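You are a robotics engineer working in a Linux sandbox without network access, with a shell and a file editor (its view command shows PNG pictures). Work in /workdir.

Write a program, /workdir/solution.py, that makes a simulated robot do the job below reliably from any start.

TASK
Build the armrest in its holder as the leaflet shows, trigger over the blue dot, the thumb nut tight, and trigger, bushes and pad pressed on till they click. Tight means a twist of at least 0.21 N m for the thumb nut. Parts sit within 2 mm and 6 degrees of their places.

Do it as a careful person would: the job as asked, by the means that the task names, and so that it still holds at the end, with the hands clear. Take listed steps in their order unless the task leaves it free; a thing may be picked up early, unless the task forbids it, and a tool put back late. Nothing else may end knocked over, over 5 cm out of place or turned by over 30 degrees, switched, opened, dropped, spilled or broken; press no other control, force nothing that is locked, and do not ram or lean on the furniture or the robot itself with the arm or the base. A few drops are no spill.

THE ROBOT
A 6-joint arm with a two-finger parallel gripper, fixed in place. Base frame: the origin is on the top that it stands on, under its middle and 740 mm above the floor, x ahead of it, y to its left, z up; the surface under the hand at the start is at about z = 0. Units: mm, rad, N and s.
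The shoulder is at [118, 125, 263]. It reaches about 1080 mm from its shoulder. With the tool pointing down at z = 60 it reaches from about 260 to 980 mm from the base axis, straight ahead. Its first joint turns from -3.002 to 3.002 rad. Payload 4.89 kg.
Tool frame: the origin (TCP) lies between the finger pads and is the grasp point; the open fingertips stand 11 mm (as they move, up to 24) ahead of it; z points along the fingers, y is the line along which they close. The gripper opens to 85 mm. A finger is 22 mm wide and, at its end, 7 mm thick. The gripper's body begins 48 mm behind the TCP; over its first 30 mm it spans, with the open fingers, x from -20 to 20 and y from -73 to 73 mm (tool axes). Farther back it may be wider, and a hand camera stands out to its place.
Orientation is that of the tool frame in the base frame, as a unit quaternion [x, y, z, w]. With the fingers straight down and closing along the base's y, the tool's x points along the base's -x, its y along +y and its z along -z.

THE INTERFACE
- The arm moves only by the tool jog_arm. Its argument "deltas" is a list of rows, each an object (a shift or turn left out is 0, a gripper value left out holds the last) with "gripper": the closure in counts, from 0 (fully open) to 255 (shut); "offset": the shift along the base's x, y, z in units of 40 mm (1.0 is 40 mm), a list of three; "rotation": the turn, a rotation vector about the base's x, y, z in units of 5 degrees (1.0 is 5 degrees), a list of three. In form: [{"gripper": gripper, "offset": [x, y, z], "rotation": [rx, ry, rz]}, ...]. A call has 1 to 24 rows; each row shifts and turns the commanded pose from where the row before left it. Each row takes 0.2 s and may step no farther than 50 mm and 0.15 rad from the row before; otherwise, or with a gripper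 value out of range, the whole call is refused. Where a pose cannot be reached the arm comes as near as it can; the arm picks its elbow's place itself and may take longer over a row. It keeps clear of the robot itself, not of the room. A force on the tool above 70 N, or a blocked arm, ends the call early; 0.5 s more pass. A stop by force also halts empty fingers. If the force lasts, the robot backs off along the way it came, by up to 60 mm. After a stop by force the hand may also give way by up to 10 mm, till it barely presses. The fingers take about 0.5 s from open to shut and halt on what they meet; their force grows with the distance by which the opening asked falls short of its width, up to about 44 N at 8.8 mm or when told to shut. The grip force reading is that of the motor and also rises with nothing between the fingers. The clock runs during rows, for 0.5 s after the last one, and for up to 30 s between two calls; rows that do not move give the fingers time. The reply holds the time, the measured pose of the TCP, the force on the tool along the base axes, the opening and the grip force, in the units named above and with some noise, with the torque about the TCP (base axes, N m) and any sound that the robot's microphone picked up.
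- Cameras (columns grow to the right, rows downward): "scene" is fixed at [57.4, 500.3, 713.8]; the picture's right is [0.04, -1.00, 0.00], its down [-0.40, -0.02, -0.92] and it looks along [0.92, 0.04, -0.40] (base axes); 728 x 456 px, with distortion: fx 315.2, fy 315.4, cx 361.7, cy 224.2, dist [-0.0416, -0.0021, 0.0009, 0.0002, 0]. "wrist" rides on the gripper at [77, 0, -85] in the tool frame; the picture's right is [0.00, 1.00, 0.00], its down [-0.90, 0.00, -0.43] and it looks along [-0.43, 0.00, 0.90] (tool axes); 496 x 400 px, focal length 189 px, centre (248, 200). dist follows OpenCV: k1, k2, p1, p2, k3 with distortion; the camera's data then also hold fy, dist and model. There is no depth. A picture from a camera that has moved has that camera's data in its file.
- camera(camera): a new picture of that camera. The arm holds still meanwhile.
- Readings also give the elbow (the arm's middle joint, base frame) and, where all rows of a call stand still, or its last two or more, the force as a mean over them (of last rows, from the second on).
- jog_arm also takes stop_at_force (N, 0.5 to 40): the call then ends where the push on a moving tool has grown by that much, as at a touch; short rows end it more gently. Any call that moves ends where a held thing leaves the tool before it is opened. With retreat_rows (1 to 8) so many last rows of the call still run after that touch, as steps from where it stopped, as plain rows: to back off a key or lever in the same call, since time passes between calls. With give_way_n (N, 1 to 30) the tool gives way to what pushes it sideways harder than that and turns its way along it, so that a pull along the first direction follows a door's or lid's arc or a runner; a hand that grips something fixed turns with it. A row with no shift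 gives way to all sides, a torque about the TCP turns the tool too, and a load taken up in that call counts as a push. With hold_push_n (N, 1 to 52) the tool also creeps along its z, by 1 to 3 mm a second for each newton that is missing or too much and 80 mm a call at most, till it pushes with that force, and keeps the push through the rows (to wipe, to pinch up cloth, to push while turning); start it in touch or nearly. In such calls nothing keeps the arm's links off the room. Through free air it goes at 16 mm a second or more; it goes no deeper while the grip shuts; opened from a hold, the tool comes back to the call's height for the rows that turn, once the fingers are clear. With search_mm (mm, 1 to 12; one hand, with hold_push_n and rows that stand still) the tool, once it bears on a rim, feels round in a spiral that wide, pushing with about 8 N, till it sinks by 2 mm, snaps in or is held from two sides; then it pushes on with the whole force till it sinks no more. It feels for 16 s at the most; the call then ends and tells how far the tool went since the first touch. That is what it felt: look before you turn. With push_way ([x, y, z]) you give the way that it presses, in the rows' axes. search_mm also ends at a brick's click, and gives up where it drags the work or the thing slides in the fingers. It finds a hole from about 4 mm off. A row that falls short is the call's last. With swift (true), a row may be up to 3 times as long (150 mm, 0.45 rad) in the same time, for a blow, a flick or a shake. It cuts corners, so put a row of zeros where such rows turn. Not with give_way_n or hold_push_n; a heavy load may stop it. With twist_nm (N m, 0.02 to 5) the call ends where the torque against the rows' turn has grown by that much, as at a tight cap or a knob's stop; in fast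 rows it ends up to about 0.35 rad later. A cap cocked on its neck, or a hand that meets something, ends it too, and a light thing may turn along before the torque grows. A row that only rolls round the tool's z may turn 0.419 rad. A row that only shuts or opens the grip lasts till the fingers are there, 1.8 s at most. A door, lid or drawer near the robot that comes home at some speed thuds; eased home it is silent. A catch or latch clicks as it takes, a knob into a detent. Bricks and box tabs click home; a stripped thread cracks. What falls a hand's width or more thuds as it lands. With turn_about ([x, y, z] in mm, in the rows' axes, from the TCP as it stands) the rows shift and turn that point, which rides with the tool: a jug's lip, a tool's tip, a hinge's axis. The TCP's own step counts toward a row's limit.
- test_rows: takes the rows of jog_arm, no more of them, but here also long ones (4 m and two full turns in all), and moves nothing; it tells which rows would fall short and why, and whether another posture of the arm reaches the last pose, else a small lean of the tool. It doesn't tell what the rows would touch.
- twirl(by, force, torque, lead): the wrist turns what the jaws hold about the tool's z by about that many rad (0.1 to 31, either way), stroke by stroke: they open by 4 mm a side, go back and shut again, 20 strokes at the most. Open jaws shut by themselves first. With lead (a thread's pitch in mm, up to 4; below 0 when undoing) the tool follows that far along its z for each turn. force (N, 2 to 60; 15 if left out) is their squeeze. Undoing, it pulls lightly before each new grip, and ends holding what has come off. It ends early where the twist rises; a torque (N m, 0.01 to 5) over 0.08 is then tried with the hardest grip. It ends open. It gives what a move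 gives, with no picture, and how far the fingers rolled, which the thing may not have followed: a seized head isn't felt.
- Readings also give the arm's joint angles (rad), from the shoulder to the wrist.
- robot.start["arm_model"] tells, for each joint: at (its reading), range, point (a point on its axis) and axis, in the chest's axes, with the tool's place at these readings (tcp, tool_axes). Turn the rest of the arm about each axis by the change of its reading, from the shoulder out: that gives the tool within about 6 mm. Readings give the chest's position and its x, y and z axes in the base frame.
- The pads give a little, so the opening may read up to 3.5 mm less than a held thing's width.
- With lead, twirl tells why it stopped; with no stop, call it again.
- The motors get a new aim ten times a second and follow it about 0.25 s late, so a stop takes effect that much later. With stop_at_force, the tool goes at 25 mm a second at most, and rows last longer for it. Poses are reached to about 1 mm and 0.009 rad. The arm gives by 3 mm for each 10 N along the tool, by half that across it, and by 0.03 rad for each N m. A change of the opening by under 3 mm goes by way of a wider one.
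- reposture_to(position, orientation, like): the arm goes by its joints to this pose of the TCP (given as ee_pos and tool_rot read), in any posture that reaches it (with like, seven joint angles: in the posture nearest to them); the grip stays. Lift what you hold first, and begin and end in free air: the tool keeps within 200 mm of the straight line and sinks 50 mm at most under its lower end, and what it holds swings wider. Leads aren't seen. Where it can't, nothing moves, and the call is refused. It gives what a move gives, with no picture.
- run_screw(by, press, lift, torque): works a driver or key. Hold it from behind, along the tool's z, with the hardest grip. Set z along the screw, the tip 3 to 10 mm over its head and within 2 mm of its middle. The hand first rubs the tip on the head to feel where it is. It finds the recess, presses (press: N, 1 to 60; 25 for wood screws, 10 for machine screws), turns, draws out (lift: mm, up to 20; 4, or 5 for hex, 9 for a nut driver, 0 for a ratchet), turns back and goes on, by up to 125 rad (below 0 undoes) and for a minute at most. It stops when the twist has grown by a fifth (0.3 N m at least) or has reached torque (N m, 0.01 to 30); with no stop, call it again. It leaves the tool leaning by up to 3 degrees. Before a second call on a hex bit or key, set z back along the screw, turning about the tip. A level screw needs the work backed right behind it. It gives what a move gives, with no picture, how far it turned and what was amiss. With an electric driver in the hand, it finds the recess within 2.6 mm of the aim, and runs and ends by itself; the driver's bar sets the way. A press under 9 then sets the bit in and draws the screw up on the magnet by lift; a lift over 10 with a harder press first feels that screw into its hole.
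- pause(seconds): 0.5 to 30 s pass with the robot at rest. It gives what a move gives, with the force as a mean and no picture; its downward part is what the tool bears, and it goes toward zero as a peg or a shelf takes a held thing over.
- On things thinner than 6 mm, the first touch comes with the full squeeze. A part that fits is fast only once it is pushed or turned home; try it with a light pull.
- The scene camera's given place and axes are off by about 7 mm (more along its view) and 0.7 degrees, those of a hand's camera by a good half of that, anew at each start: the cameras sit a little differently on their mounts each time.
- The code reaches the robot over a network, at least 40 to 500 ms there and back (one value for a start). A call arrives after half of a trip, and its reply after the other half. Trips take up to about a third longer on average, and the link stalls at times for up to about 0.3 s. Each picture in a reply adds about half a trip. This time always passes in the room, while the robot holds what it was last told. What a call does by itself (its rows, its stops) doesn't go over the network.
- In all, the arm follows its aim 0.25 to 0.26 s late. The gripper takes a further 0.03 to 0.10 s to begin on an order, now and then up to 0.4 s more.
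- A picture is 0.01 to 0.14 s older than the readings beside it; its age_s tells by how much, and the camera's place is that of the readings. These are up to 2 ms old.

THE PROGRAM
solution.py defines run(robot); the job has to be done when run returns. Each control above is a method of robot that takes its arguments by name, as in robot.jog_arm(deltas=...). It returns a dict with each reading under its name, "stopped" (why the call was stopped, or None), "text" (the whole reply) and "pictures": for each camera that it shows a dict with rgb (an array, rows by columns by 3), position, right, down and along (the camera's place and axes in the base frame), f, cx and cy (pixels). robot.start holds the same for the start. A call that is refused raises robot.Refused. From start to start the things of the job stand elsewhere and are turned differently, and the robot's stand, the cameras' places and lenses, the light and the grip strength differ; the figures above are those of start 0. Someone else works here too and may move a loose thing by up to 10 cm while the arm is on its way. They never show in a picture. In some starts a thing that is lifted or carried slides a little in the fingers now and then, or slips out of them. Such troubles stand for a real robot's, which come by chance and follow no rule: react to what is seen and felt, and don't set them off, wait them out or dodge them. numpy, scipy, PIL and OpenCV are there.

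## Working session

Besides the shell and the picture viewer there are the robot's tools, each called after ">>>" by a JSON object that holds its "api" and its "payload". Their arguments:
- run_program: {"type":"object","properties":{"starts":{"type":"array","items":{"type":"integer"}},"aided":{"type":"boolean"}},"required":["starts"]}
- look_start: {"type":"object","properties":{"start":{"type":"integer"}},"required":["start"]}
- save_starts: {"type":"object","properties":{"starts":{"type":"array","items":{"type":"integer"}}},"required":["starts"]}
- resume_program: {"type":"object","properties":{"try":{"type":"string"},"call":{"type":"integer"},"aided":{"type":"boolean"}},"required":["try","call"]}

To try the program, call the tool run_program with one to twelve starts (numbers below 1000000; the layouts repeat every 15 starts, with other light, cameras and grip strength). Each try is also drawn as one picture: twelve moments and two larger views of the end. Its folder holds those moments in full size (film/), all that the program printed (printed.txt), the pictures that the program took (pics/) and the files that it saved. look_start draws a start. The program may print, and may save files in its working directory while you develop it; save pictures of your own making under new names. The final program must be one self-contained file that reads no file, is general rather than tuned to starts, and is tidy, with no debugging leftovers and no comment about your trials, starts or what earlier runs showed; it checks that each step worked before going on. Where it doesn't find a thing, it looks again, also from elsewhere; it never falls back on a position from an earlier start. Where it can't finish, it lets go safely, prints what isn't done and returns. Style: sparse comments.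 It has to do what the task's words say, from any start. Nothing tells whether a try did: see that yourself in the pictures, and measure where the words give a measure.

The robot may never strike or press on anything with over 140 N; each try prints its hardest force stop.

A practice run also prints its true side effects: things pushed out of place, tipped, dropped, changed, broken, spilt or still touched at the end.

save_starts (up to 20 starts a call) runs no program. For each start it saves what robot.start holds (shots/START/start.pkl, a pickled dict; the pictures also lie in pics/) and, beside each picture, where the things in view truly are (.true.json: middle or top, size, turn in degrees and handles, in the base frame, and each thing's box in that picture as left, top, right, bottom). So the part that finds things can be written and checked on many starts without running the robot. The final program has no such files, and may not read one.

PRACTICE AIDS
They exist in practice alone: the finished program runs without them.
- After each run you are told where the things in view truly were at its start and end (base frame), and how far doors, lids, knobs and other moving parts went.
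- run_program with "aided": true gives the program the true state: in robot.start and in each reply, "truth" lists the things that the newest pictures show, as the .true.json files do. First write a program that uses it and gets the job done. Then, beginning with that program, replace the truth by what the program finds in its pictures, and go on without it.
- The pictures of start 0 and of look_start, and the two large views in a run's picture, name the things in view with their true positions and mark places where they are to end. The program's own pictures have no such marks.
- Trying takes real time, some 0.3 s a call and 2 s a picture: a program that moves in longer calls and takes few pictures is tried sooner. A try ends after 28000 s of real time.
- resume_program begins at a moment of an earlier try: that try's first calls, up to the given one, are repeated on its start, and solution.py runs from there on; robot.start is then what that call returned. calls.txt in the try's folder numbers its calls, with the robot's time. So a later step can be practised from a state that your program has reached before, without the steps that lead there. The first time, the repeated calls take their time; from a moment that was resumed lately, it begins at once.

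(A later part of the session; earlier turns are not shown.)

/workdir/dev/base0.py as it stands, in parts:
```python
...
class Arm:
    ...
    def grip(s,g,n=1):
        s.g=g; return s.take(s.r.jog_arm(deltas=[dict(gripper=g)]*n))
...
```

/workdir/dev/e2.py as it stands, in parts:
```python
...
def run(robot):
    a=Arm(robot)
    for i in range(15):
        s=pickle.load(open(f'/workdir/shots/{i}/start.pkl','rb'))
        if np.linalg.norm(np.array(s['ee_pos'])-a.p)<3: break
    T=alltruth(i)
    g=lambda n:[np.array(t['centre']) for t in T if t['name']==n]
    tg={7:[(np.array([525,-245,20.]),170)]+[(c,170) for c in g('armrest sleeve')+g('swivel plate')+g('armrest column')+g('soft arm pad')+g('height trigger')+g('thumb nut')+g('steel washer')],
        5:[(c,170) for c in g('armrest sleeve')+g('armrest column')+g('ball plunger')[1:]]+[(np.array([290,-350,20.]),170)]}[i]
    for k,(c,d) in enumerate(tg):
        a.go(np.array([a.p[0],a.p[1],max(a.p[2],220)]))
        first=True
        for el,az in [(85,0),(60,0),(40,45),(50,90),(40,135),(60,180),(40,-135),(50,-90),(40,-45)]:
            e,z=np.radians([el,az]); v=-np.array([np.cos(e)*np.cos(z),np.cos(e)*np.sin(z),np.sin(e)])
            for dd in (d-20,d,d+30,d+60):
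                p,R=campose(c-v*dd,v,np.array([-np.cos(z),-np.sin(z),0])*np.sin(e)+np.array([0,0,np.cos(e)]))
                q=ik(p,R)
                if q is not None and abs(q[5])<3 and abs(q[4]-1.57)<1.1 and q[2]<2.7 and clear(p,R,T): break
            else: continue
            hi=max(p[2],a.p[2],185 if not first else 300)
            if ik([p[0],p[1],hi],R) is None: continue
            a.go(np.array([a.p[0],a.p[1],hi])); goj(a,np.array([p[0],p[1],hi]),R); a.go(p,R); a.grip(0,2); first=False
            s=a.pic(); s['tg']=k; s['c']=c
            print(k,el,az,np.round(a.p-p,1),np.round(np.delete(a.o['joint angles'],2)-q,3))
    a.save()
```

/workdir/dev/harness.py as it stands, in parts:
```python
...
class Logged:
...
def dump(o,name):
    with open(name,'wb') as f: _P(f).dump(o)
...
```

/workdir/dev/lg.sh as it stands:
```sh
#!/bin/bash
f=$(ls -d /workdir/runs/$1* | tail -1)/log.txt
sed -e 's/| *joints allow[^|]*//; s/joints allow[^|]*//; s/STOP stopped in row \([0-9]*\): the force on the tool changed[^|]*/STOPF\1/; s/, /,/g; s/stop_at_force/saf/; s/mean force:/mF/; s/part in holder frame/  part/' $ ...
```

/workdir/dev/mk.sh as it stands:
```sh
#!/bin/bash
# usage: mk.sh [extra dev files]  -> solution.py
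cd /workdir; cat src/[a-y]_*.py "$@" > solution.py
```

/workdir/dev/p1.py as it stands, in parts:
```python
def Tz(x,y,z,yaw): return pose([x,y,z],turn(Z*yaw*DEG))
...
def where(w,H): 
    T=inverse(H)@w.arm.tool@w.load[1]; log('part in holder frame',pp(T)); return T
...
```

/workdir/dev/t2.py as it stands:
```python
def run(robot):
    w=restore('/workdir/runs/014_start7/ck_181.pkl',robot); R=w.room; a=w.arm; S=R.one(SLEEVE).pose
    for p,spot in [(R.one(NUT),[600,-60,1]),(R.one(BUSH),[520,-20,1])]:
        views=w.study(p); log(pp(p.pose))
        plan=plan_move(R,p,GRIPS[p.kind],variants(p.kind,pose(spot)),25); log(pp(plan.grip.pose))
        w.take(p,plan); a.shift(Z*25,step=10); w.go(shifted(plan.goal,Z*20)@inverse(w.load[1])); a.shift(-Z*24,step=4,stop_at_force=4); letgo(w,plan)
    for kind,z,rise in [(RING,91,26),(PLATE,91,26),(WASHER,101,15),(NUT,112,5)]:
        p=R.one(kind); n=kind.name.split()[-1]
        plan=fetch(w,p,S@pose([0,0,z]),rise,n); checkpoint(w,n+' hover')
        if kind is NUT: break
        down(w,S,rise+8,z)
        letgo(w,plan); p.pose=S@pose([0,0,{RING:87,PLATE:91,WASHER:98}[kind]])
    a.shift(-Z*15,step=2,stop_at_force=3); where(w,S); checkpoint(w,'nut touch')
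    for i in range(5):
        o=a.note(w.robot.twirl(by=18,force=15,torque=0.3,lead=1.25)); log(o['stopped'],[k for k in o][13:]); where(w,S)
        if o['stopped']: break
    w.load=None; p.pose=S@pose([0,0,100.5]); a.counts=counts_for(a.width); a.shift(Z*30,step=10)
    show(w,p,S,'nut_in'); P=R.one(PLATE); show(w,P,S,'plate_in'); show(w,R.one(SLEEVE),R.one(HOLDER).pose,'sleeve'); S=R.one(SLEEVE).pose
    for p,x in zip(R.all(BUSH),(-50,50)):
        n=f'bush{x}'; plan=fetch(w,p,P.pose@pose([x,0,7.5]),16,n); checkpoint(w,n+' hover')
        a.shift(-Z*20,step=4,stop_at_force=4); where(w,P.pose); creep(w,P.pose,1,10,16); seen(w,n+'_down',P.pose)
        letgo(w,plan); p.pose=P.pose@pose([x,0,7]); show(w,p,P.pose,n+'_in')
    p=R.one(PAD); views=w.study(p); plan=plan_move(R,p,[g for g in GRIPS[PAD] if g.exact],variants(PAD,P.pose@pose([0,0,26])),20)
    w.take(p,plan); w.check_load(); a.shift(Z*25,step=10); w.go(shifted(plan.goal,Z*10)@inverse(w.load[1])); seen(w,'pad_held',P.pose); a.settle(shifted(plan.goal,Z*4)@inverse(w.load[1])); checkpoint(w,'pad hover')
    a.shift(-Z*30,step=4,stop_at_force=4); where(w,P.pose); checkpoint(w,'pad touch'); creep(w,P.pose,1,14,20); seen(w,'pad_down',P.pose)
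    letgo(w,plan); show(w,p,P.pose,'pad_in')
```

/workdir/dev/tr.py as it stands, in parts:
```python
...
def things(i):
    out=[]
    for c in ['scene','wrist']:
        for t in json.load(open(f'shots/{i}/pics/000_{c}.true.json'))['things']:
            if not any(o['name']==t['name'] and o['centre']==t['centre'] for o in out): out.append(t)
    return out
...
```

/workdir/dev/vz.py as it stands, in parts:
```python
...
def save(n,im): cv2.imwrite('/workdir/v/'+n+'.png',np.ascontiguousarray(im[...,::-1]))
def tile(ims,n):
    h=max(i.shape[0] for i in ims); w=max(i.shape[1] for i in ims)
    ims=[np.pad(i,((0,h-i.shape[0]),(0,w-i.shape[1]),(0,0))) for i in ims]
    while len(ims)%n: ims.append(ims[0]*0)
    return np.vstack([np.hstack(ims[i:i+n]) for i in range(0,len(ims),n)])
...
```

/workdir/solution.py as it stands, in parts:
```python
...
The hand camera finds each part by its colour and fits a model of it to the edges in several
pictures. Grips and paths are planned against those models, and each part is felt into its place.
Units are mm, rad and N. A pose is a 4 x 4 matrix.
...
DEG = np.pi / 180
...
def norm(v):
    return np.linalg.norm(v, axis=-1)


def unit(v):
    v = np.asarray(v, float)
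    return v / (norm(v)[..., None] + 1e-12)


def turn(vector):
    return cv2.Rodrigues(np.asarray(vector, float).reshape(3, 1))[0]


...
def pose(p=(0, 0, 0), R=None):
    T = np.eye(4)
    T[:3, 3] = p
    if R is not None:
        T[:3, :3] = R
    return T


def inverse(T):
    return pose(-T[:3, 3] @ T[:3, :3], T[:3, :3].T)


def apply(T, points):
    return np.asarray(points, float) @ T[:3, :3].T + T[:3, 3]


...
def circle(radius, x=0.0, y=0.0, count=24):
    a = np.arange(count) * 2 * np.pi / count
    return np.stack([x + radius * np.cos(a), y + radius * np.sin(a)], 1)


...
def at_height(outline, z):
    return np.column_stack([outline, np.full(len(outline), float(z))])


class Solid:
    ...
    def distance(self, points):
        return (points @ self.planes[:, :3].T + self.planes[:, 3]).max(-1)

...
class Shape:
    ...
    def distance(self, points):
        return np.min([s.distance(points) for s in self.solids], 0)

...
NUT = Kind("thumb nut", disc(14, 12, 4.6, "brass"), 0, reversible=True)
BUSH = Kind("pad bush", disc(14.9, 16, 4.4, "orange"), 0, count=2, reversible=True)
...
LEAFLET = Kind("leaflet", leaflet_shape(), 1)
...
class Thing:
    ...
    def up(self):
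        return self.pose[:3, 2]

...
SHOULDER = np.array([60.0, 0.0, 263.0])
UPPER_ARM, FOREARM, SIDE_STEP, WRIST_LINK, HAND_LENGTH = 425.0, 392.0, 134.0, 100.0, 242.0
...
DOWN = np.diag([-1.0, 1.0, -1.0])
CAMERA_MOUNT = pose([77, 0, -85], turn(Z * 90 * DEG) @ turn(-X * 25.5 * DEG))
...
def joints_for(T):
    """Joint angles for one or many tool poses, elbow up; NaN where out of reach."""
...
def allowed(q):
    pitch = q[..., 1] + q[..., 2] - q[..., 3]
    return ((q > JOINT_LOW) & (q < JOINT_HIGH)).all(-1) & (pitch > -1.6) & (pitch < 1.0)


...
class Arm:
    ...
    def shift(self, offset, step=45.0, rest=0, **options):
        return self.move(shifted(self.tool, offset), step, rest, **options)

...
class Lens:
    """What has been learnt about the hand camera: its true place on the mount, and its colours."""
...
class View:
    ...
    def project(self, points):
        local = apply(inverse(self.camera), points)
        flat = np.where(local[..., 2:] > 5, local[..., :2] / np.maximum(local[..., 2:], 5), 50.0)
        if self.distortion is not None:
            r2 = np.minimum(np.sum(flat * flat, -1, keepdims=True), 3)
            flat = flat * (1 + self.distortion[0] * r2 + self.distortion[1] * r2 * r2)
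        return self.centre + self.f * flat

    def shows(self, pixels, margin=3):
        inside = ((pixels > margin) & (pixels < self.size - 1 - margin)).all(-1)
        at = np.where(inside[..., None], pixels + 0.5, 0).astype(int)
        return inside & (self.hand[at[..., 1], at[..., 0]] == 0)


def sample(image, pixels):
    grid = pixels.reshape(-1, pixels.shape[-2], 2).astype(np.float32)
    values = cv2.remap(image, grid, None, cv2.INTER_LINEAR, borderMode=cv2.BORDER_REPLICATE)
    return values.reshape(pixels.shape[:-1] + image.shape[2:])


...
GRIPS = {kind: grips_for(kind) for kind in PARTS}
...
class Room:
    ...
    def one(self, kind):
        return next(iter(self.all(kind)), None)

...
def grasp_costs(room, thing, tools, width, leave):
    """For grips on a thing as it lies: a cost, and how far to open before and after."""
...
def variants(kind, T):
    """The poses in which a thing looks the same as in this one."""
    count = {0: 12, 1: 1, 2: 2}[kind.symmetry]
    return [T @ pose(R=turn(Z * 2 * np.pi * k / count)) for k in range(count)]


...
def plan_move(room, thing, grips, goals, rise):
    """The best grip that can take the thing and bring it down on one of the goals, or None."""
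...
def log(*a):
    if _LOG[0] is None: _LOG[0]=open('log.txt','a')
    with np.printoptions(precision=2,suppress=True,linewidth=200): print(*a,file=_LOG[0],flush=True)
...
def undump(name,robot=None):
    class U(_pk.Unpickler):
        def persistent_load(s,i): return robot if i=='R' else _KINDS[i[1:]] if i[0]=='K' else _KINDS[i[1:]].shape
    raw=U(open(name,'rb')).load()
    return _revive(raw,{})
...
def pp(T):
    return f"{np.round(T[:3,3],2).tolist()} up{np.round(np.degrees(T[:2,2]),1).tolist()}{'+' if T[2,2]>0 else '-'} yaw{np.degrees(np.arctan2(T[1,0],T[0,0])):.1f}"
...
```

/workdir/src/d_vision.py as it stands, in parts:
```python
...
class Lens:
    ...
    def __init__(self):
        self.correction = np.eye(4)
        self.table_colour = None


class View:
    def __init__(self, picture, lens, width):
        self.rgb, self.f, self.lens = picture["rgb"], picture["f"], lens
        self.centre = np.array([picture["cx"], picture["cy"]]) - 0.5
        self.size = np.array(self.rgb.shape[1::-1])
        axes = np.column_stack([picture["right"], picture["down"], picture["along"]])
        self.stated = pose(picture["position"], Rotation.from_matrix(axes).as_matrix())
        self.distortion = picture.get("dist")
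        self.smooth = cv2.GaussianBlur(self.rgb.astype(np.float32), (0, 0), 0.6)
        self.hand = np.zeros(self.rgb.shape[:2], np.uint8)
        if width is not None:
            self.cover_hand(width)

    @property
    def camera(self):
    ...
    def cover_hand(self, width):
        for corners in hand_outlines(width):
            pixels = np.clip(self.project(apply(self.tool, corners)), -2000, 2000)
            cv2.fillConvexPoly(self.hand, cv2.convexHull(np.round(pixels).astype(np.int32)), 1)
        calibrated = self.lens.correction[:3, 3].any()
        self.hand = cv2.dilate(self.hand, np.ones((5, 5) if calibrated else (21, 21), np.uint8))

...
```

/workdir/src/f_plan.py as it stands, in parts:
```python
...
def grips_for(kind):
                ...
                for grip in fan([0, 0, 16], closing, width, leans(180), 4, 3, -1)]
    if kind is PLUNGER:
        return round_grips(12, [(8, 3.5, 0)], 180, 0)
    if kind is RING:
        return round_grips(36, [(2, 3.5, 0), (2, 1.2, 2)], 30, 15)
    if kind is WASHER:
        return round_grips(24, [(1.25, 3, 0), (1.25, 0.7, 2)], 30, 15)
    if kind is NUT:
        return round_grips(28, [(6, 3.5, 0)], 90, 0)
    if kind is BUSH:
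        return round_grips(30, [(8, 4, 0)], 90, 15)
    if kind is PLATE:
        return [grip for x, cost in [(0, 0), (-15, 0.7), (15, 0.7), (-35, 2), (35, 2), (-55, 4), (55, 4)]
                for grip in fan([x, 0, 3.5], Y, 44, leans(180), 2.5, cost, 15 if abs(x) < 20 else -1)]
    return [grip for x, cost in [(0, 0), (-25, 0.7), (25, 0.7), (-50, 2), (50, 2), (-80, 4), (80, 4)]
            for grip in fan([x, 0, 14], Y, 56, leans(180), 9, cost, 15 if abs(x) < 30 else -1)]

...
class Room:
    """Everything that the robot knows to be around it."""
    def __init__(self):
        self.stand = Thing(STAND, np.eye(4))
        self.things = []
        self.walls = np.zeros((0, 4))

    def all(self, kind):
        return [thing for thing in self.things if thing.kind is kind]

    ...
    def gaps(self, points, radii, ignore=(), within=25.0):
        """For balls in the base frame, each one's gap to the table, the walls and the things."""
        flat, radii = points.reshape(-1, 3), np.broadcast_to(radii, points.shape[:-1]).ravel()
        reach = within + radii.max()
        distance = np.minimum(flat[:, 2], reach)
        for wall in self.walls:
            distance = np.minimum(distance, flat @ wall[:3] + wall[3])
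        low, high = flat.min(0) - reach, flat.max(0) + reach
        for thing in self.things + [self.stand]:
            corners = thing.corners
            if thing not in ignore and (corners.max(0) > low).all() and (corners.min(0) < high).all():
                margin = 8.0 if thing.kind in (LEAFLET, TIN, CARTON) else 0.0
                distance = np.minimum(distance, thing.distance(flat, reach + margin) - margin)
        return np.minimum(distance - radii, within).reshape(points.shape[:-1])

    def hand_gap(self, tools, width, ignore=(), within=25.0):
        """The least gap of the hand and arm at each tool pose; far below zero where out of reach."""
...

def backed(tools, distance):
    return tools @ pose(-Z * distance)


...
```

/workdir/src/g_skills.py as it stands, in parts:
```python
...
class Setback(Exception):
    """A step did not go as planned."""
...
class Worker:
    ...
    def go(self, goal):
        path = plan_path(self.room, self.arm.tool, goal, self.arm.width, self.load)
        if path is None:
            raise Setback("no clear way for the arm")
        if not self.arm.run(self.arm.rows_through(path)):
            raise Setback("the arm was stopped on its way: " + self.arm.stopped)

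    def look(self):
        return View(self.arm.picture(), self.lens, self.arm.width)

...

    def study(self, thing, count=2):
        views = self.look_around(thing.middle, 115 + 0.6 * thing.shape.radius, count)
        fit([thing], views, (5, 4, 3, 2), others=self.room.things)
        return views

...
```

>>> {"api": "resume_program", "payload": {"try": "014_start7", "call": 181}}

```text
start 7: the program crashed; ended at 268 s after 4 calls; force stops 0; side effects: none; picture: runs/018_start7/film.png
truly, at the start (base frame, mm): armrest column middle [819.0, -277.0, 72.0], turned -148.0 degrees; armrest sleeve middle [703.0, -420.0, 56.0], turned 156.0 degrees; ball plunger middle [217.0, -379.0, 20.0], turned -62.0 degrees; ball plunger middle [530.0, -364.0, 8.0], turned 13.0 degrees; glide ring middle [170.0, -260.0, 26.0], turned -180.0 degrees; swivel plate middle [428.0, -398.0, 9.0], turned 108.0 degrees; steel washer middle [350.0, -335.0, 25.0], turned -180.0 degrees; height trigger middle [398.0, -197.0, 22.0], turned 15.0 degrees; thumb nut middle [594.0, -312.0, 6.0], turned 109.0 degrees; pad bush middle [418.0, -256.0, 8.0], turned 164.0 degrees; pad bush middle [314.0, -227.0, 20.0], turned 57.0 degrees; soft arm pad middle [818.0, -118.0, 23.0], turned 46.0 degrees; sleeve board middle [809.0, -265.0, 19.0], turned -177.0 degrees
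truly, at the end (base frame, mm): armrest column middle [510.0, -240.0, 68.0], turned 180.0 degrees; armrest sleeve middle [533.0, -240.0, 113.0], turned 179.0 degrees; glide ring middle [170.0, -260.0, 26.0], turned -180.0 degrees; swivel plate middle [428.0, -398.0, 9.0], turned 108.0 degrees; steel washer middle [350.0, -335.0, 25.0], turned -180.0 degrees; height trigger middle [590.0, -241.0, 132.0], turned -1.0 degrees; thumb nut middle [594.0, -312.0, 6.0], turned 109.0 degrees; pad bush middle [418.0, -256.0, 8.0], turned 164.0 degrees; pad bush middle [314.0, -227.0, 20.0], turned 57.0 degrees; soft arm pad middle [818.0, -118.0, 23.0], turned 46.0 degrees; sleeve board middle [809.0, -265.0, 19.0], turned -177.0 degrees; small parts board middle [260.0, -340.0, 15.0], turned -180.0 degrees; leaflet middle [386.0, -597.0, 133.0], turned -178.0 degrees
Traceback (most recent call last):
  File "solution.py", line 1208, in run
    plan=plan_move(R,p,GRIPS[p.kind],variants(p.kind,pose(spot)),25); log(pp(plan.grip.pose))
                                                                             ^^^^^^^^^
AttributeError: 'NoneType' object has no attribute 'grip'
```

```bash
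cd /workdir; dev/lg.sh 018; python3 - <<'E'
import sys,pickle; sys.path.insert(0,'/workdir')
from solution import *
w=undump('runs/014_start7/ck_181.pkl'); R=w.room
for p,spot in [(R.one(NUT),[600,-60,1]),(R.one(BUSH),[520,-20,1])]:
  for dz in (0,.5,1):
    p.pose[2,3]=dz
    plan=plan_move(R,p,GRIPS[p.kind],variants(p.kind,pose(spot)),25); print(plan and pp(plan.grip.pose))
  g=GRIPS[p.kind]; T=p.pose@np.array([x.pose for x in g]); c,o=grasp_costs(R,p,T,g[0].width,25*Z); print(np.isfinite(c).sum(),len(c),np.sort(c)[:5])
E
```

```text
#182  19r d=[59.9,-62.7,-147.9] g164  -> t265.3 p[597.2,-300.1,56.5] F[0.0,-0.8,-0.5] w30.7 gf0.2  | 
#183 camera wrist
#184  11r d=[-8.9,-2.2,0.4] g164  -> t268.3 p[588.8,-305.0,56.8] F[-0.5,0.0,-0.8] w30.7 gf0.0  | 
#185 camera wrist
[594.7,-311.98,0.19] up[-1.5,0.3]+ yaw0.7
[0.0, 0.0, 26.0] up[0.0, 0.0]- yaw60.0
[0.0, 0.0, 26.0] up[0.0, 0.0]- yaw60.0
[0.0, 0.0, 26.0] up[0.0, 0.0]- yaw60.0
13 312 [0.06366698 0.19951586 0.20214991 0.28901466 0.32683787]
[-4.84, 1.3, 26.68] up[14.3, -3.8]- yaw165.0
[-4.84, 1.3, 26.68] up[14.3, -3.8]- yaw165.0
[-4.34, 2.5, 26.68] up[12.8, -7.4]- yaw150.0
5 312 [0.07190453 0.11773289 0.16245686 0.20555718 0.24668161]
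```

```bash
cd /workdir; sed -i 's/return round_grips(28, \[(6, 3.5, 0)\], 90, 0)/return round_grips(28, [(6, 3.5, 0), (6, 1, 1)], 90, 0)/' src/f_plan.py
sed -i 's/views=w.study(p); log(pp(p.pose))/views=w.study(p); p.pose=pose(p.pose[:3,3]*[1,1,0]); log(pp(p.pose))/' dev/t2.py; dev/mk.sh dev/harness.py dev/p1.py dev/t2.py
```

```text
(no output)
```

>>> {"api": "resume_program", "payload": {"try": "014_start7", "call": 181}}

```text
start 7: the program crashed; ended at 323 s after 34 calls; force stops 0; side effects: none; picture: runs/019_start7/film.png
truly, at the start (base frame, mm): armrest column middle [819.0, -277.0, 72.0], turned -148.0 degrees; armrest sleeve middle [703.0, -420.0, 56.0], turned 156.0 degrees; ball plunger middle [217.0, -379.0, 20.0], turned -62.0 degrees; ball plunger middle [530.0, -364.0, 8.0], turned 13.0 degrees; glide ring middle [170.0, -260.0, 26.0], turned -180.0 degrees; swivel plate middle [428.0, -398.0, 9.0], turned 108.0 degrees; steel washer middle [350.0, -335.0, 25.0], turned -180.0 degrees; height trigger middle [398.0, -197.0, 22.0], turned 15.0 degrees; thumb nut middle [594.0, -312.0, 6.0], turned 109.0 degrees; pad bush middle [418.0, -256.0, 8.0], turned 164.0 degrees; pad bush middle [314.0, -227.0, 20.0], turned 57.0 degrees; soft arm pad middle [818.0, -118.0, 23.0], turned 46.0 degrees; sleeve board middle [809.0, -265.0, 19.0], turned -177.0 degrees
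truly, at the end (base frame, mm): armrest column middle [510.0, -240.0, 68.0], turned 180.0 degrees; armrest sleeve middle [533.0, -240.0, 113.0], turned 179.0 degrees; ball plunger middle [538.0, -240.0, 143.0], turned -11.0 degrees; ball plunger middle [482.0, -239.0, 143.0], turned 11.0 degrees; glide ring middle [170.0, -260.0, 26.0], turned -180.0 degrees; swivel plate middle [428.0, -398.0, 9.0], turned 108.0 degrees; steel washer middle [350.0, -335.0, 25.0], turned -180.0 degrees; height trigger middle [590.0, -241.0, 132.0], turned -1.0 degrees; thumb nut middle [599.0, -61.0, 6.0], turned -162.0 degrees; pad bush middle [394.0, -274.0, 16.0], turned 114.0 degrees; pad bush middle [314.0, -227.0, 20.0], turned 57.0 degrees; soft arm pad middle [818.0, -118.0, 23.0], turned 46.0 degrees; small parts board middle [260.0, -340.0, 15.0], turned -180.0 degrees; leaflet middle [386.0, -597.0, 133.0], turned -178.0 degrees
Traceback (most recent call last):
  File "solution.py", line 1209, in run
    w.take(p,plan); a.shift(Z*25,step=10); w.go(shifted(plan.goal,Z*20)@inverse(w.load[1])); a.shift(-Z*24,step=4,stop_at_force=4); letgo(w,plan)
                                           ~~~~^^^^^^^^^^^^^^^^^^^^^^^^^^^^^^^^^^^^^^^^^^^^
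  File "solution.py", line 1060, in go
    raise Setback("the arm was stopped on its way: " + self.arm.stopped)
<run_path>.Setback: the arm was stopped on its way: stopped in row 8: the held thing left the tool; the commanded pose is now the measured one
```

```bash
cd /workdir; cat dev/vz.py; cat > dev/s1.py <<'E'
import sys,pickle; sys.path.insert(0,'/workdir'); sys.path.insert(0,'dev')
from solution import *
from vz import *
ims=[]
gx,gy=np.meshgrid(np.arange(-500,1700,6.),np.arange(1000,-1200,-6.)); P=np.dstack([gx,gy,0*gx])
for i in range(15):
    s=pickle.load(open(f'shots/{i}/start.pkl','rb')); out=np.zeros(gx.shape+(3,),np.uint8)
    for c in ('scene','wrist'):
        v=View(s['pictures'][c],Lens(),85 if c=='wrist' else None); px=v.project(P); m=v.shows(px); out[m]=sample(v.rgb,px)[m]
    f=lambda p:(int((p[0]+500)/6),int((1000-p[1])/6))
    cv2.circle(out,f([60,0]),12,(255,0,0),2); cv2.circle(out,f(s['ee_pos']),5,(255,0,255),2); cv2.putText(out,f"{i} z{s['ee_pos'][2]:.0f}",(5,20),0,.6,(255,255,0),2)
    ims.append(out)
save('a',tile(ims,5))
E
python3 dev/s1.py
```

```text
import numpy as np,cv2,pickle
from scipy.spatial.transform import Rotation as Rot
def proj(c,P):
    q=(np.asarray(P)-np.array(c['position']))@np.array([c['right'],c['down'],c['along']]).T
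    return np.stack([c['cx']+c['f']*q[...,0]/q[...,2],c['cy']+c['f']*q[...,1]/q[...,2]],-1)
def ortho(c,o,u,v,w,h,s):
    X,Y=np.meshgrid((np.arange(int(w*s))/s-w/2),(np.arange(int(h*s))/s-h/2))
    P=np.array(o)+X[...,None]*np.array(u)+Y[...,None]*np.array(v)
    m=proj(c,P).astype(np.float32)
    return cv2.remap(c['rgb'],m[...,0],m[...,1],cv2.INTER_CUBIC)
def save(n,im): cv2.imwrite('/workdir/v/'+n+'.png',np.ascontiguousarray(im[...,::-1]))
def tile(ims,n):
    h=max(i.shape[0] for i in ims); w=max(i.shape[1] for i in ims)
    ims=[np.pad(i,((0,h-i.shape[0]),(0,w-i.shape[1]),(0,0))) for i in ims]
    while len(ims)%n: ims.append(ims[0]*0)
    return np.vstack([np.hstack(ims[i:i+n]) for i in range(0,len(ims),n)])
def up(im,s): return cv2.resize(im,None,fx=s,fy=s,interpolation=cv2.INTER_CUBIC)
```

View /workdir/v/a.png

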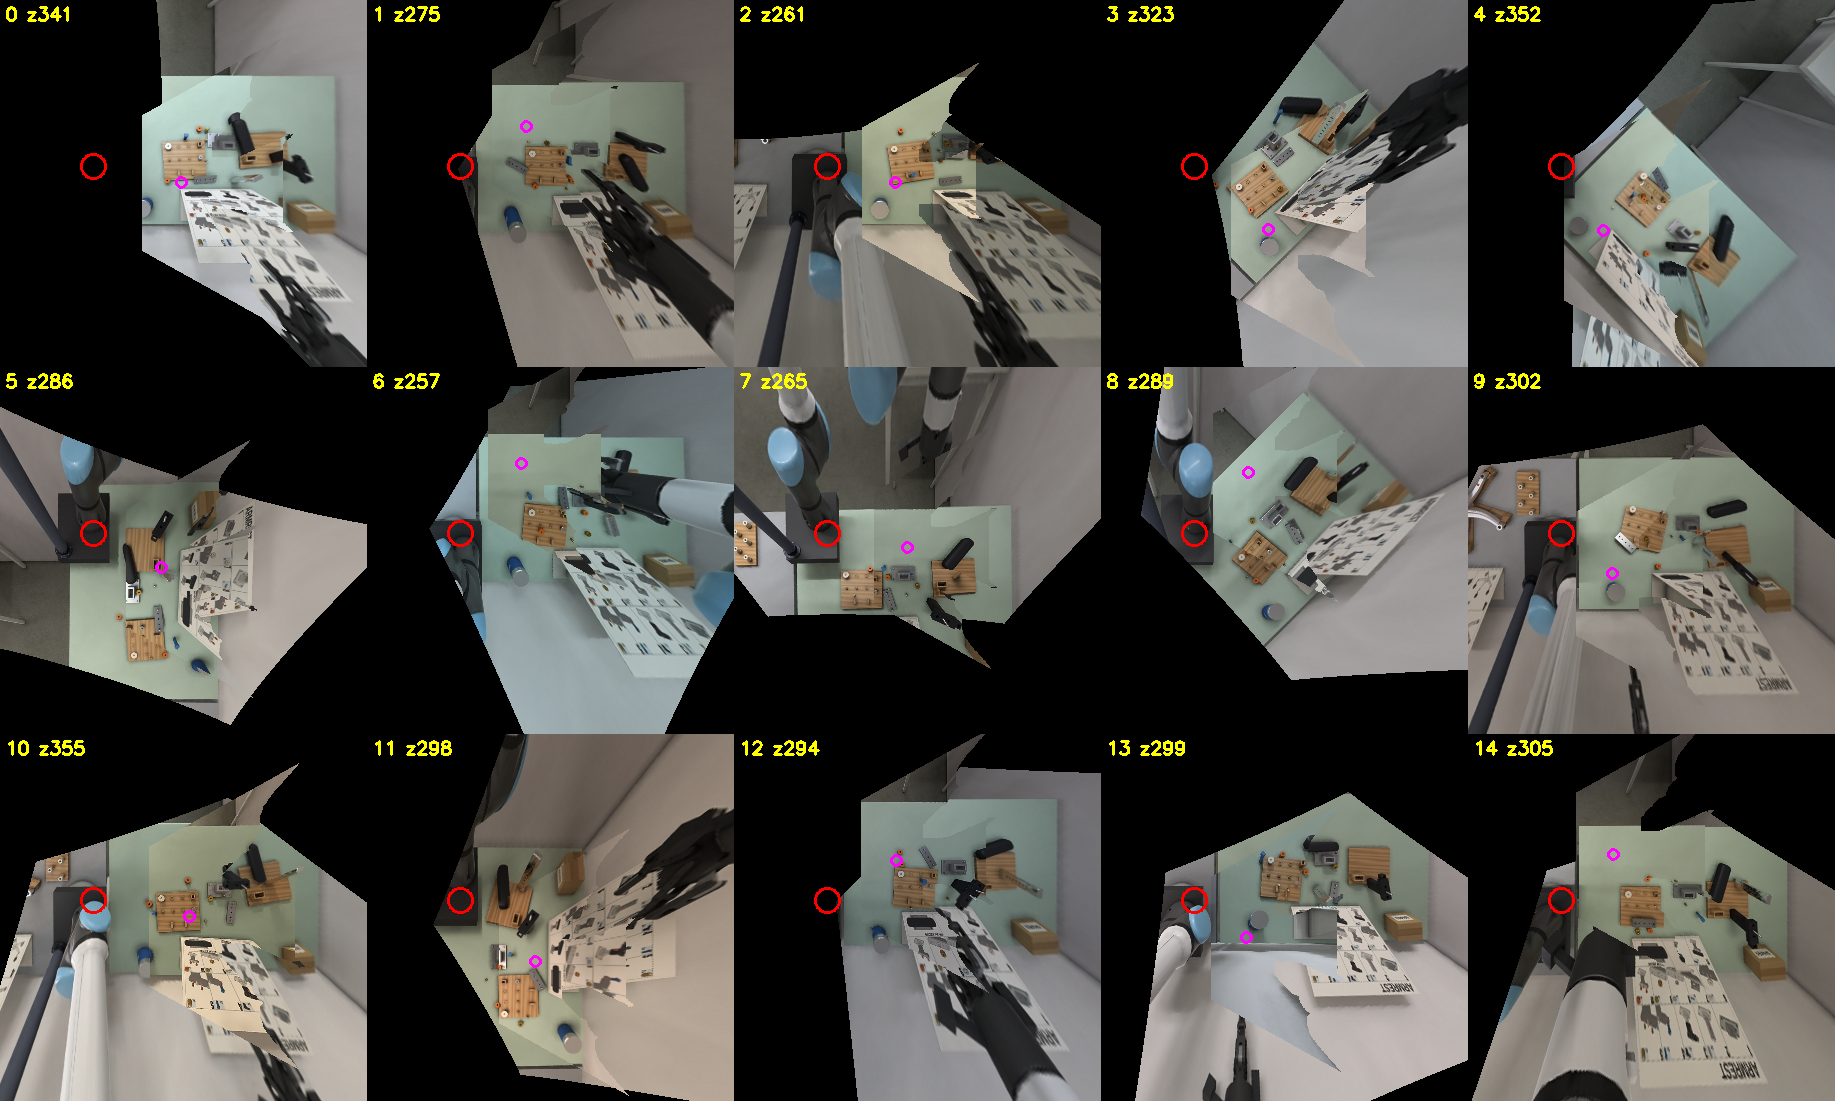

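```bash
cd /workdir; cat > dev/s2.py <<'E'
import sys,pickle; sys.path.insert(0,'/workdir'); sys.path.insert(0,'dev')
from solution import *
from vz import *
ims=[]
for i in range(15):
  for c in ('scene','wrist'):
    s=pickle.load(open(f'shots/{i}/start.pkl','rb')); v=View(s['pictures'][c],Lens(),85 if c=='wrist' else None)
    L=np.log(v.smooth+4); g=L[...,1]-(L[...,0]+L[...,2])/2; w=L[...,0]-L[...,2]; m=(v.smooth.mean(2)>60)&(v.hand==0)
    H=np.histogram2d(-g[m],w[m],[150,200],[[-.3,.15],[-.5,.5]])[0]; im=np.dstack([np.clip(np.log1p(H)*35,0,255)]*3).astype('uint8')
    cv2.line(im,(0,100),(199,100),(80,0,0)); cv2.line(im,(100,0),(100,150),(80,0,0)); cv2.putText(im,f'{i}{c[0]}',(2,12),0,.4,(255,255,0)); im[-1]=im[:,-1]=(0,0,255); ims.append(im)
save('a',tile(ims,6))
E
python3 dev/s2.py
```

```text
(no output)
```

View /workdir/v/a.png

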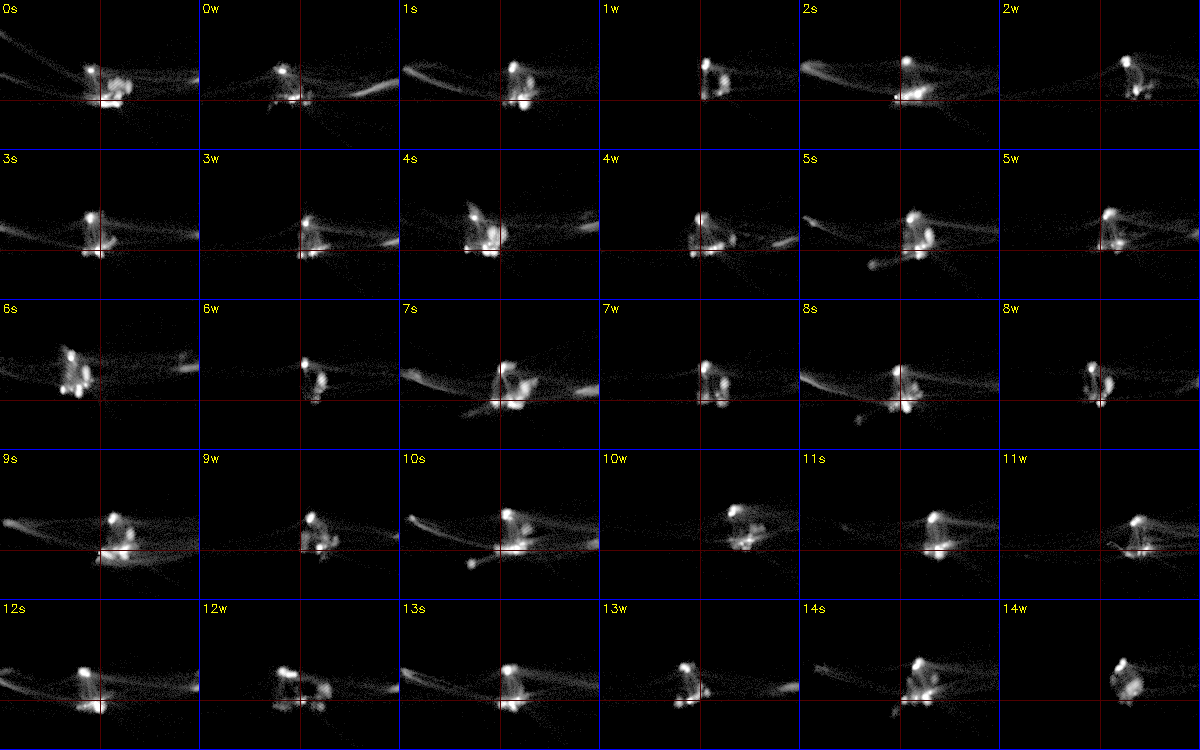

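```bash
cd /workdir; python3 - <<'E'
p='src/f_plan.py'; s=open(p).read()
s=s.replace('''        self.walls = np.zeros((0, 4))
''','''        self.walls = np.zeros((0, 4))
        self.table = None
        self.unknown_below = 0.0
''')
s=s.replace("distance = np.minimum(flat[:, 2], reach)","distance = np.minimum(flat[:, 2] - self.unknown_below, reach)")
s=s.replace('''def backed(tools, distance):''','''def plan_survey(room, tool, points, height, farthest, count, width, inset=-50.0):
    """Tool poses for up to so many pictures that between them show each point from several sides."""
    lattice = room.table.grid(110.0)
    tools = []
    for place, pitch, roll in itertools.product(lattice, (-20, 10, 40), range(-150, 151, 60)):
        heading = turn(Z * np.arctan2(place[1], place[0] - SHOULDER[0]))
        R = heading @ turn(-Y * pitch * DEG) @ turn(Z * roll * DEG) @ DOWN
        tools.append(pose(place + Z * height - R @ CAMERA_MOUNT[:3, 3], R))
    tools = np.array(tools)
    tools = tools[allowed(joints_for(tools))]
    tools = tools[(room.table.inset(backed(tools, HAND_LENGTH)[:, :3, 3]) > inset)
                  & (room.table.inset(tools[:, :3, 3]) > inset)]
    tools = tools[room.hand_gap(tools, width, within=16.0) > 15]
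    cameras, joints = tools @ CAMERA_MOUNT, joints_for(tools)
    rays = points - cameras[:, None, :3, 3]
    x, y, z = np.moveaxis(rays @ cameras[:, :3, :3], -1, 0)
    worth = (np.abs(x) < 1.2 * z) * (y > -0.95 * z) * (y < 0.3 * z) * np.clip(3 - 3 * norm(rays) / farthest, 0, 1)
    rays, need, chosen, q = unit(rays), np.ones(len(points)), [], joints_for(tool)
    for _ in range(count if len(tools) else 0):
        gain = worth @ need
        best = np.argmax(gain / (1 + 0.1 * np.abs(joints - q).max(1)))
        if gain[best] < 0.012 * len(points):
            break
        chosen.append(best)
        need, q = need * (1 - 0.7 * worth[best]), joints[best]
        alike = np.clip(1 - np.arccos(np.clip(np.sum(rays * rays[best], -1), -1, 1)) / (30 * DEG), 0, 1)
        worth = worth * (1 - alike * worth[best])
    ordered, q = [], joints_for(tool)
    while chosen:
        nearest = min(chosen, key=lambda k: np.abs((joints[k] - q) * [3, 3, 3, 1, 1, 1]).max())
        chosen.remove(nearest)
        ordered.append(tools[nearest])
        q = joints[nearest]
    return ordered


def backed(tools, distance):''')
open(p,'w').write(s)
p='src/d_vision.py'; s=open(p).read()
s=s.replace("self.table_colour = None","self.table_tint = None")
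s=s.replace('''            self.cover_hand(width)
''','''            self.cover_hand(width)
        self.tints = relative_tints(self.smooth, self.hand == 0, lens)
''')
s=s.replace('''class View:
''','''def relative_tints(rgb, free, lens):
    """Greenness, warmth and brightness of each pixel on a log scale, less those of the green table."""
    red, green, blue = np.moveaxis(np.log(rgb + 4), -1, 0)
    tints = np.stack([green - (red + blue) / 2, red - blue, (red + green + blue) / 3], -1)
    some = tints[::2, ::2][free[::2, ::2]]
    some = some[(some[:, 0] > 0.075) & (np.abs(some[:, 1]) < 0.3) & (some[:, 2] > 4.2)]
    tint = lens.table_tint
    if tint is None:
        counts, greens, warms = np.histogram2d(some[:, 0], some[:, 1], (20, 30), [(0.07, 0.27), (-0.3, 0.3)])
        i, j = np.unravel_index(ndimage.gaussian_filter(counts, 1).argmax(), counts.shape)
        tint = np.array([greens[i] + 0.005, warms[j] + 0.01, 5.1])
    alike = some[(np.abs(some[:, :2] - tint[:2]) < [0.03, 0.07]).all(1)]
    if len(alike) > 1500:
        tint = lens.table_tint = np.append(np.median(alike[:, :2], 0), np.percentile(alike[:, 2], 65))
    return (tints - tint).astype(np.float32)


class View:
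''')
open(p,'w').write(s)
E
cat > src/e_find.py <<'E'


# ---------------------------------------------------------------- finding things

def is_table(tints):
    green, warm, bright = np.moveaxis(tints, -1, 0)
    return (np.abs(green) < 0.04) & (np.abs(warm) < 0.11) & (bright > -0.7) & (bright < 0.45)


def seen_at(view, image, points):
    """A picture's values where it shows these points, and whether it shows them."""
    pixels = view.project(points)
    shown = view.shows(pixels)
    at = np.where(shown[..., None], pixels + 0.5, 0).astype(int)
    return image[at[..., 1], at[..., 0]], shown


class Table:
    """The rectangle of the green table top, as far as the pictures show it."""

    def __init__(self, views):
        x, y = np.meshgrid(np.arange(-600, 1800, 8.0), np.arange(-1500, 1500, 8.0))
        points, green = np.dstack([x, y, 0 * x]), np.zeros(x.shape, bool)
        for view in views:
            solid = ndimage.binary_opening(is_table(view.tints), np.ones((5, 5)))
            values, shown = seen_at(view, solid, points)
            green |= values & shown
        labels, count = ndimage.label(ndimage.binary_closing(green, iterations=3))
        sizes = np.bincount(labels[green], minlength=count + 1)[1:]
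        if not count or sizes.max() < 500:
            raise Setback("the table is not in sight")
        keep = np.isin(labels, 1 + np.flatnonzero(sizes > 0.15 * sizes.max()))
        centre, size, angle = cv2.minAreaRect(points[keep][:, :2].astype(np.float32))
        self.pose, self.half = pose([*centre, 0], turn(Z * angle * DEG)), np.array(size) / 2

    def inset(self, points):
        """How far inside the table's outline each point lies."""
        return (self.half - np.abs(apply(inverse(self.pose), points)[..., :2])).min(-1)

    def grid(self, spacing):
        xs, ys = (np.arange(-int(h / spacing), int(h / spacing) + 1) * spacing for h in self.half)
        return apply(self.pose, at_height(np.array(list(itertools.product(xs, ys))), 0))

    def walls(self, views):
        """Planes beyond those edges of the table where no floor shows and the robot does not stand."""
        planes = []
        for axis, side in itertools.product((0, 1), (1, -1)):
            out, along = side * self.pose[:3, axis], self.pose[:3, 1 - axis]
            edge = self.pose[:3, 3] + out * self.half[axis]
            strip = np.array([edge + out * d + along * t * self.half[1 - axis]
                              for d in (90, 130, 170) for t in np.linspace(-0.9, 0.9, 30)])
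            bright = np.concatenate([values[shown, 2] for values, shown in (seen_at(v, v.tints, strip) for v in views)])
            floor = len(bright) > 20 and np.mean(bright < -0.6) > 0.4
            if not floor and (edge - SHOULDER) @ out > 200:
                planes.append([*-out, edge @ out + 15])
        return np.array(planes).reshape(-1, 4)
E
python3 - <<'E'
p='/workdir/src/g_skills.py'; s=open(p).read()
s=s.replace('''    def study(self, thing, count=2):''','''    def tour(self, points, height, farthest, count, inset=-50.0):
        views = []
        for tool in plan_survey(self.room, self.arm.tool, points, height, farthest, count, self.arm.width, inset):
            try:
                self.go(tool)
                views.append(self.look())
            except Setback:
                continue
        return views

    def overview(self):
        """Finds the table and the walls from high up."""
        arm, room, first = self.arm, self.room, self.robot.start["pictures"]
        views = [View(first["wrist"], self.lens, arm.width), View(first["scene"], Lens(), None)]
        room.table, room.unknown_below = Table(views), 270.0
        spots = room.table.grid(40.0)
        hub = spots[np.argmin(np.abs(norm(spots - SHOULDER * X) - 560) + 2 * np.maximum(0, 280 - room.table.inset(spots)))]
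        arm.shift(Z * max(0, 330 - arm.place[2]))
        arm.shift(hub + 400 * Z - arm.place)
        views.append(self.look())
        room.table = Table(views)
        high = views[2:] + self.tour(room.table.grid(50.0), 580, 1300, 4, inset=110.0)
        room.table = Table(high)
        room.walls = room.table.walls(high)
        return high

    def study(self, thing, count=2):''')
open(p,'w').write(s)
E
cat > dev/t3.py <<'E'
def run(robot):
    L=Logged(robot); w=Worker(L); R=w.room; pics=[]; T={}
    old=w.arm.picture
    def pic():
        p=old(); pics.append(dict(p))
        for t in L.truth or []: T[t['name'],tuple(t['centre'])]=t
        return p
    w.arm.picture=pic
    high=w.overview(); log('table',pp(R.table.pose),R.table.half,R.walls)
    for t in T.values():
        if t['name']=='leaflet': R.things.append(Thing(LEAFLET,Tz(*t['centre'][:2],0,t['yaw'])))
    pts=R.table.grid(20.); pts=pts[(R.table.inset(pts)>30)&(norm(pts)<1200)]
    g=[seen_at(v,ndimage.binary_erosion(is_table(v.tints),np.ones((7,7))),pts) for v in high]
    plain=np.any([a&b for a,b in g],0); pts=pts[~plain]
    for t in R.things+[R.stand]: pts=pts[t.distance(pts+Z*(70 if t is R.stand else 1))>5]
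    R.unknown_below=135.
    low=w.tour(pts,265,560,10); log(len(high),len(low),_tm.process_time())
    _pk.dump(dict(pics=pics,high=len(high),truth=list(T.values()),start=robot.start),open('survey.pkl','wb'))
E
dev/mk.sh dev/harness.py dev/p1.py dev/t3.py; python3 - <<'E'
import sys,pickle,time; sys.path.insert(0,'/workdir')
from solution import *
for i in range(15):
    s=pickle.load(open(f'shots/{i}/start.pkl','rb')); first=s['pictures']
    views = [View(first["wrist"], Lens(), 85), View(first["scene"], Lens(), None)]
    R=Room(); R.table=Table(views); R.unknown_below=270; t0=time.time()
    spots = R.table.grid(40.0); hub = spots[np.argmin(np.abs(norm(spots - SHOULDER * X) - 560) + 2 * np.maximum(0, 280 - R.table.inset(spots)))]
    tools=plan_survey(R,pose(hub+400*Z,DOWN),R.table.grid(50.),580,1300,4,85,110.)
    print(i,pp(R.table.pose),R.table.half.round(),hub.round(),len(tools),round(time.time()-t0,2),R.table.walls(views).round(1).tolist())
E
```

```text
0 [932.0, 84.0, 0.0] up[0.0, 0.0]+ yaw90.0 [464. 580.] [652.   4.   0.] 4 0.13 [[-0.0, -1.0, -0.0, 563.0], [0.0, 1.0, 0.0, 395.0], [-1.0, 0.0, 0.0, 1527.0]]
1 [782.62, 69.33, 0.0] up[0.0, 0.0]+ yaw1.1 [631. 454.] [623.  26.   0.] 4 0.14 [[-1.0, -0.0, -0.0, 1429.3], [-0.0, 1.0, 0.0, 414.6]]
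2 [786.48, 98.64, 0.0] up[0.0, 0.0]+ yaw8.1 [621. 433.] [605. -48.   0.] 4 0.14 [[-1.0, -0.1, -0.0, 1428.6], [0.1, -1.0, -0.0, 434.2], [-0.1, 1.0, 0.0, 461.3]]
3 [621.51, -4.54, 0.0] up[0.0, 0.0]+ yaw52.7 [685. 337.] [622.  -5.   0.] 4 0.13 [[-0.6, -0.8, -0.0, 1072.3], [0.6, 0.8, 0.0, 326.8], [-0.8, 0.6, 0.0, 849.7]]
4 [702.35, -403.35, 0.0] up[0.0, 0.0]+ yaw45.7 [455. 644.] [614. -93.   0.] 4 0.18 [[0.7, 0.7, 0.0, 268.4], [-0.7, 0.7, 0.0, 1442.9]]
5 [344.0, -340.0, 0.0] up[0.0, 0.0]+ yaw90.0 [648. 464.] [ 504. -340.    0.] 4 0.21 [[0.0, 1.0, 0.0, 1003.0], [-1.0, 0.0, 0.0, 823.0]]
6 [796.0, 160.0, 0.0] up[0.0, 0.0]+ yaw0.0 [628. 444.] [596. 160.   0.] 4 0.16 [[-1.0, -0.0, -0.0, 1439.0], [0.0, 1.0, 0.0, 299.0]]
7 [518.35, -284.73, 0.0] up[0.0, 0.0]+ yaw0.5 [645. 451.] [ 400. -446.    0.] 4 0.15 [[-1.0, -0.0, -0.0, 1176.1], [-0.0, 1.0, 0.0, 755.6]]
8 [602.0, 102.0, 0.0] up[0.0, 0.0]+ yaw45.0 [636. 458.] [545. 272.   0.] 4 0.21 [[-0.7, -0.7, -0.0, 1149.2], [-0.7, 0.7, 0.0, 826.8]]
9 [808.0, 20.0, 0.0] up[0.0, 0.0]+ yaw90.0 [472. 648.] [ 608. -100.    0.] 4 0.17 [[-0.0, -1.0, -0.0, 507.0], [0.0, 1.0, 0.0, 467.0], [-1.0, 0.0, 0.0, 1471.0]]
10 [780.0, 16.0, 0.0] up[0.0, 0.0]+ yaw0.0 [628. 460.] [620.  16.   0.] 4 0.14 [[-1.0, -0.0, -0.0, 1423.0], [-0.0, -1.0, -0.0, 491.0], [0.0, 1.0, 0.0, 459.0]]
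11 [349.85, -332.14, 0.0] up[0.0, 0.0]+ yaw89.5 [655. 447.] [ 510. -333.    0.] 4 0.16 [[-0.0, -1.0, -0.0, 341.1], [0.0, 1.0, 0.0, 999.8], [-1.0, 0.0, 0.0, 814.8]]
12 [796.0, 168.0, 0.0] up[0.0, 0.0]+ yaw90.0 [444. 636.] [596. 168.   0.] 4 0.13 [[-0.0, -1.0, -0.0, 627.0], [0.0, 1.0, 0.0, 291.0], [-1.0, 0.0, 0.0, 1447.0]]
13 [832.0, 192.0, 0.0] up[0.0, 0.0]+ yaw90.0 [444. 632.] [552. 272.   0.] 4 0.15 [[-0.0, -1.0, -0.0, 651.0], [0.0, 1.0, 0.0, 267.0], [-1.0, 0.0, 0.0, 1479.0]]
14 [784.0, 12.0, 0.0] up[0.0, 0.0]+ yaw90.0 [440. 632.] [624.  12.   0.] 4 0.16 [[0.0, 1.0, 0.0, 443.0], [-1.0, 0.0, 0.0, 1431.0]]
```

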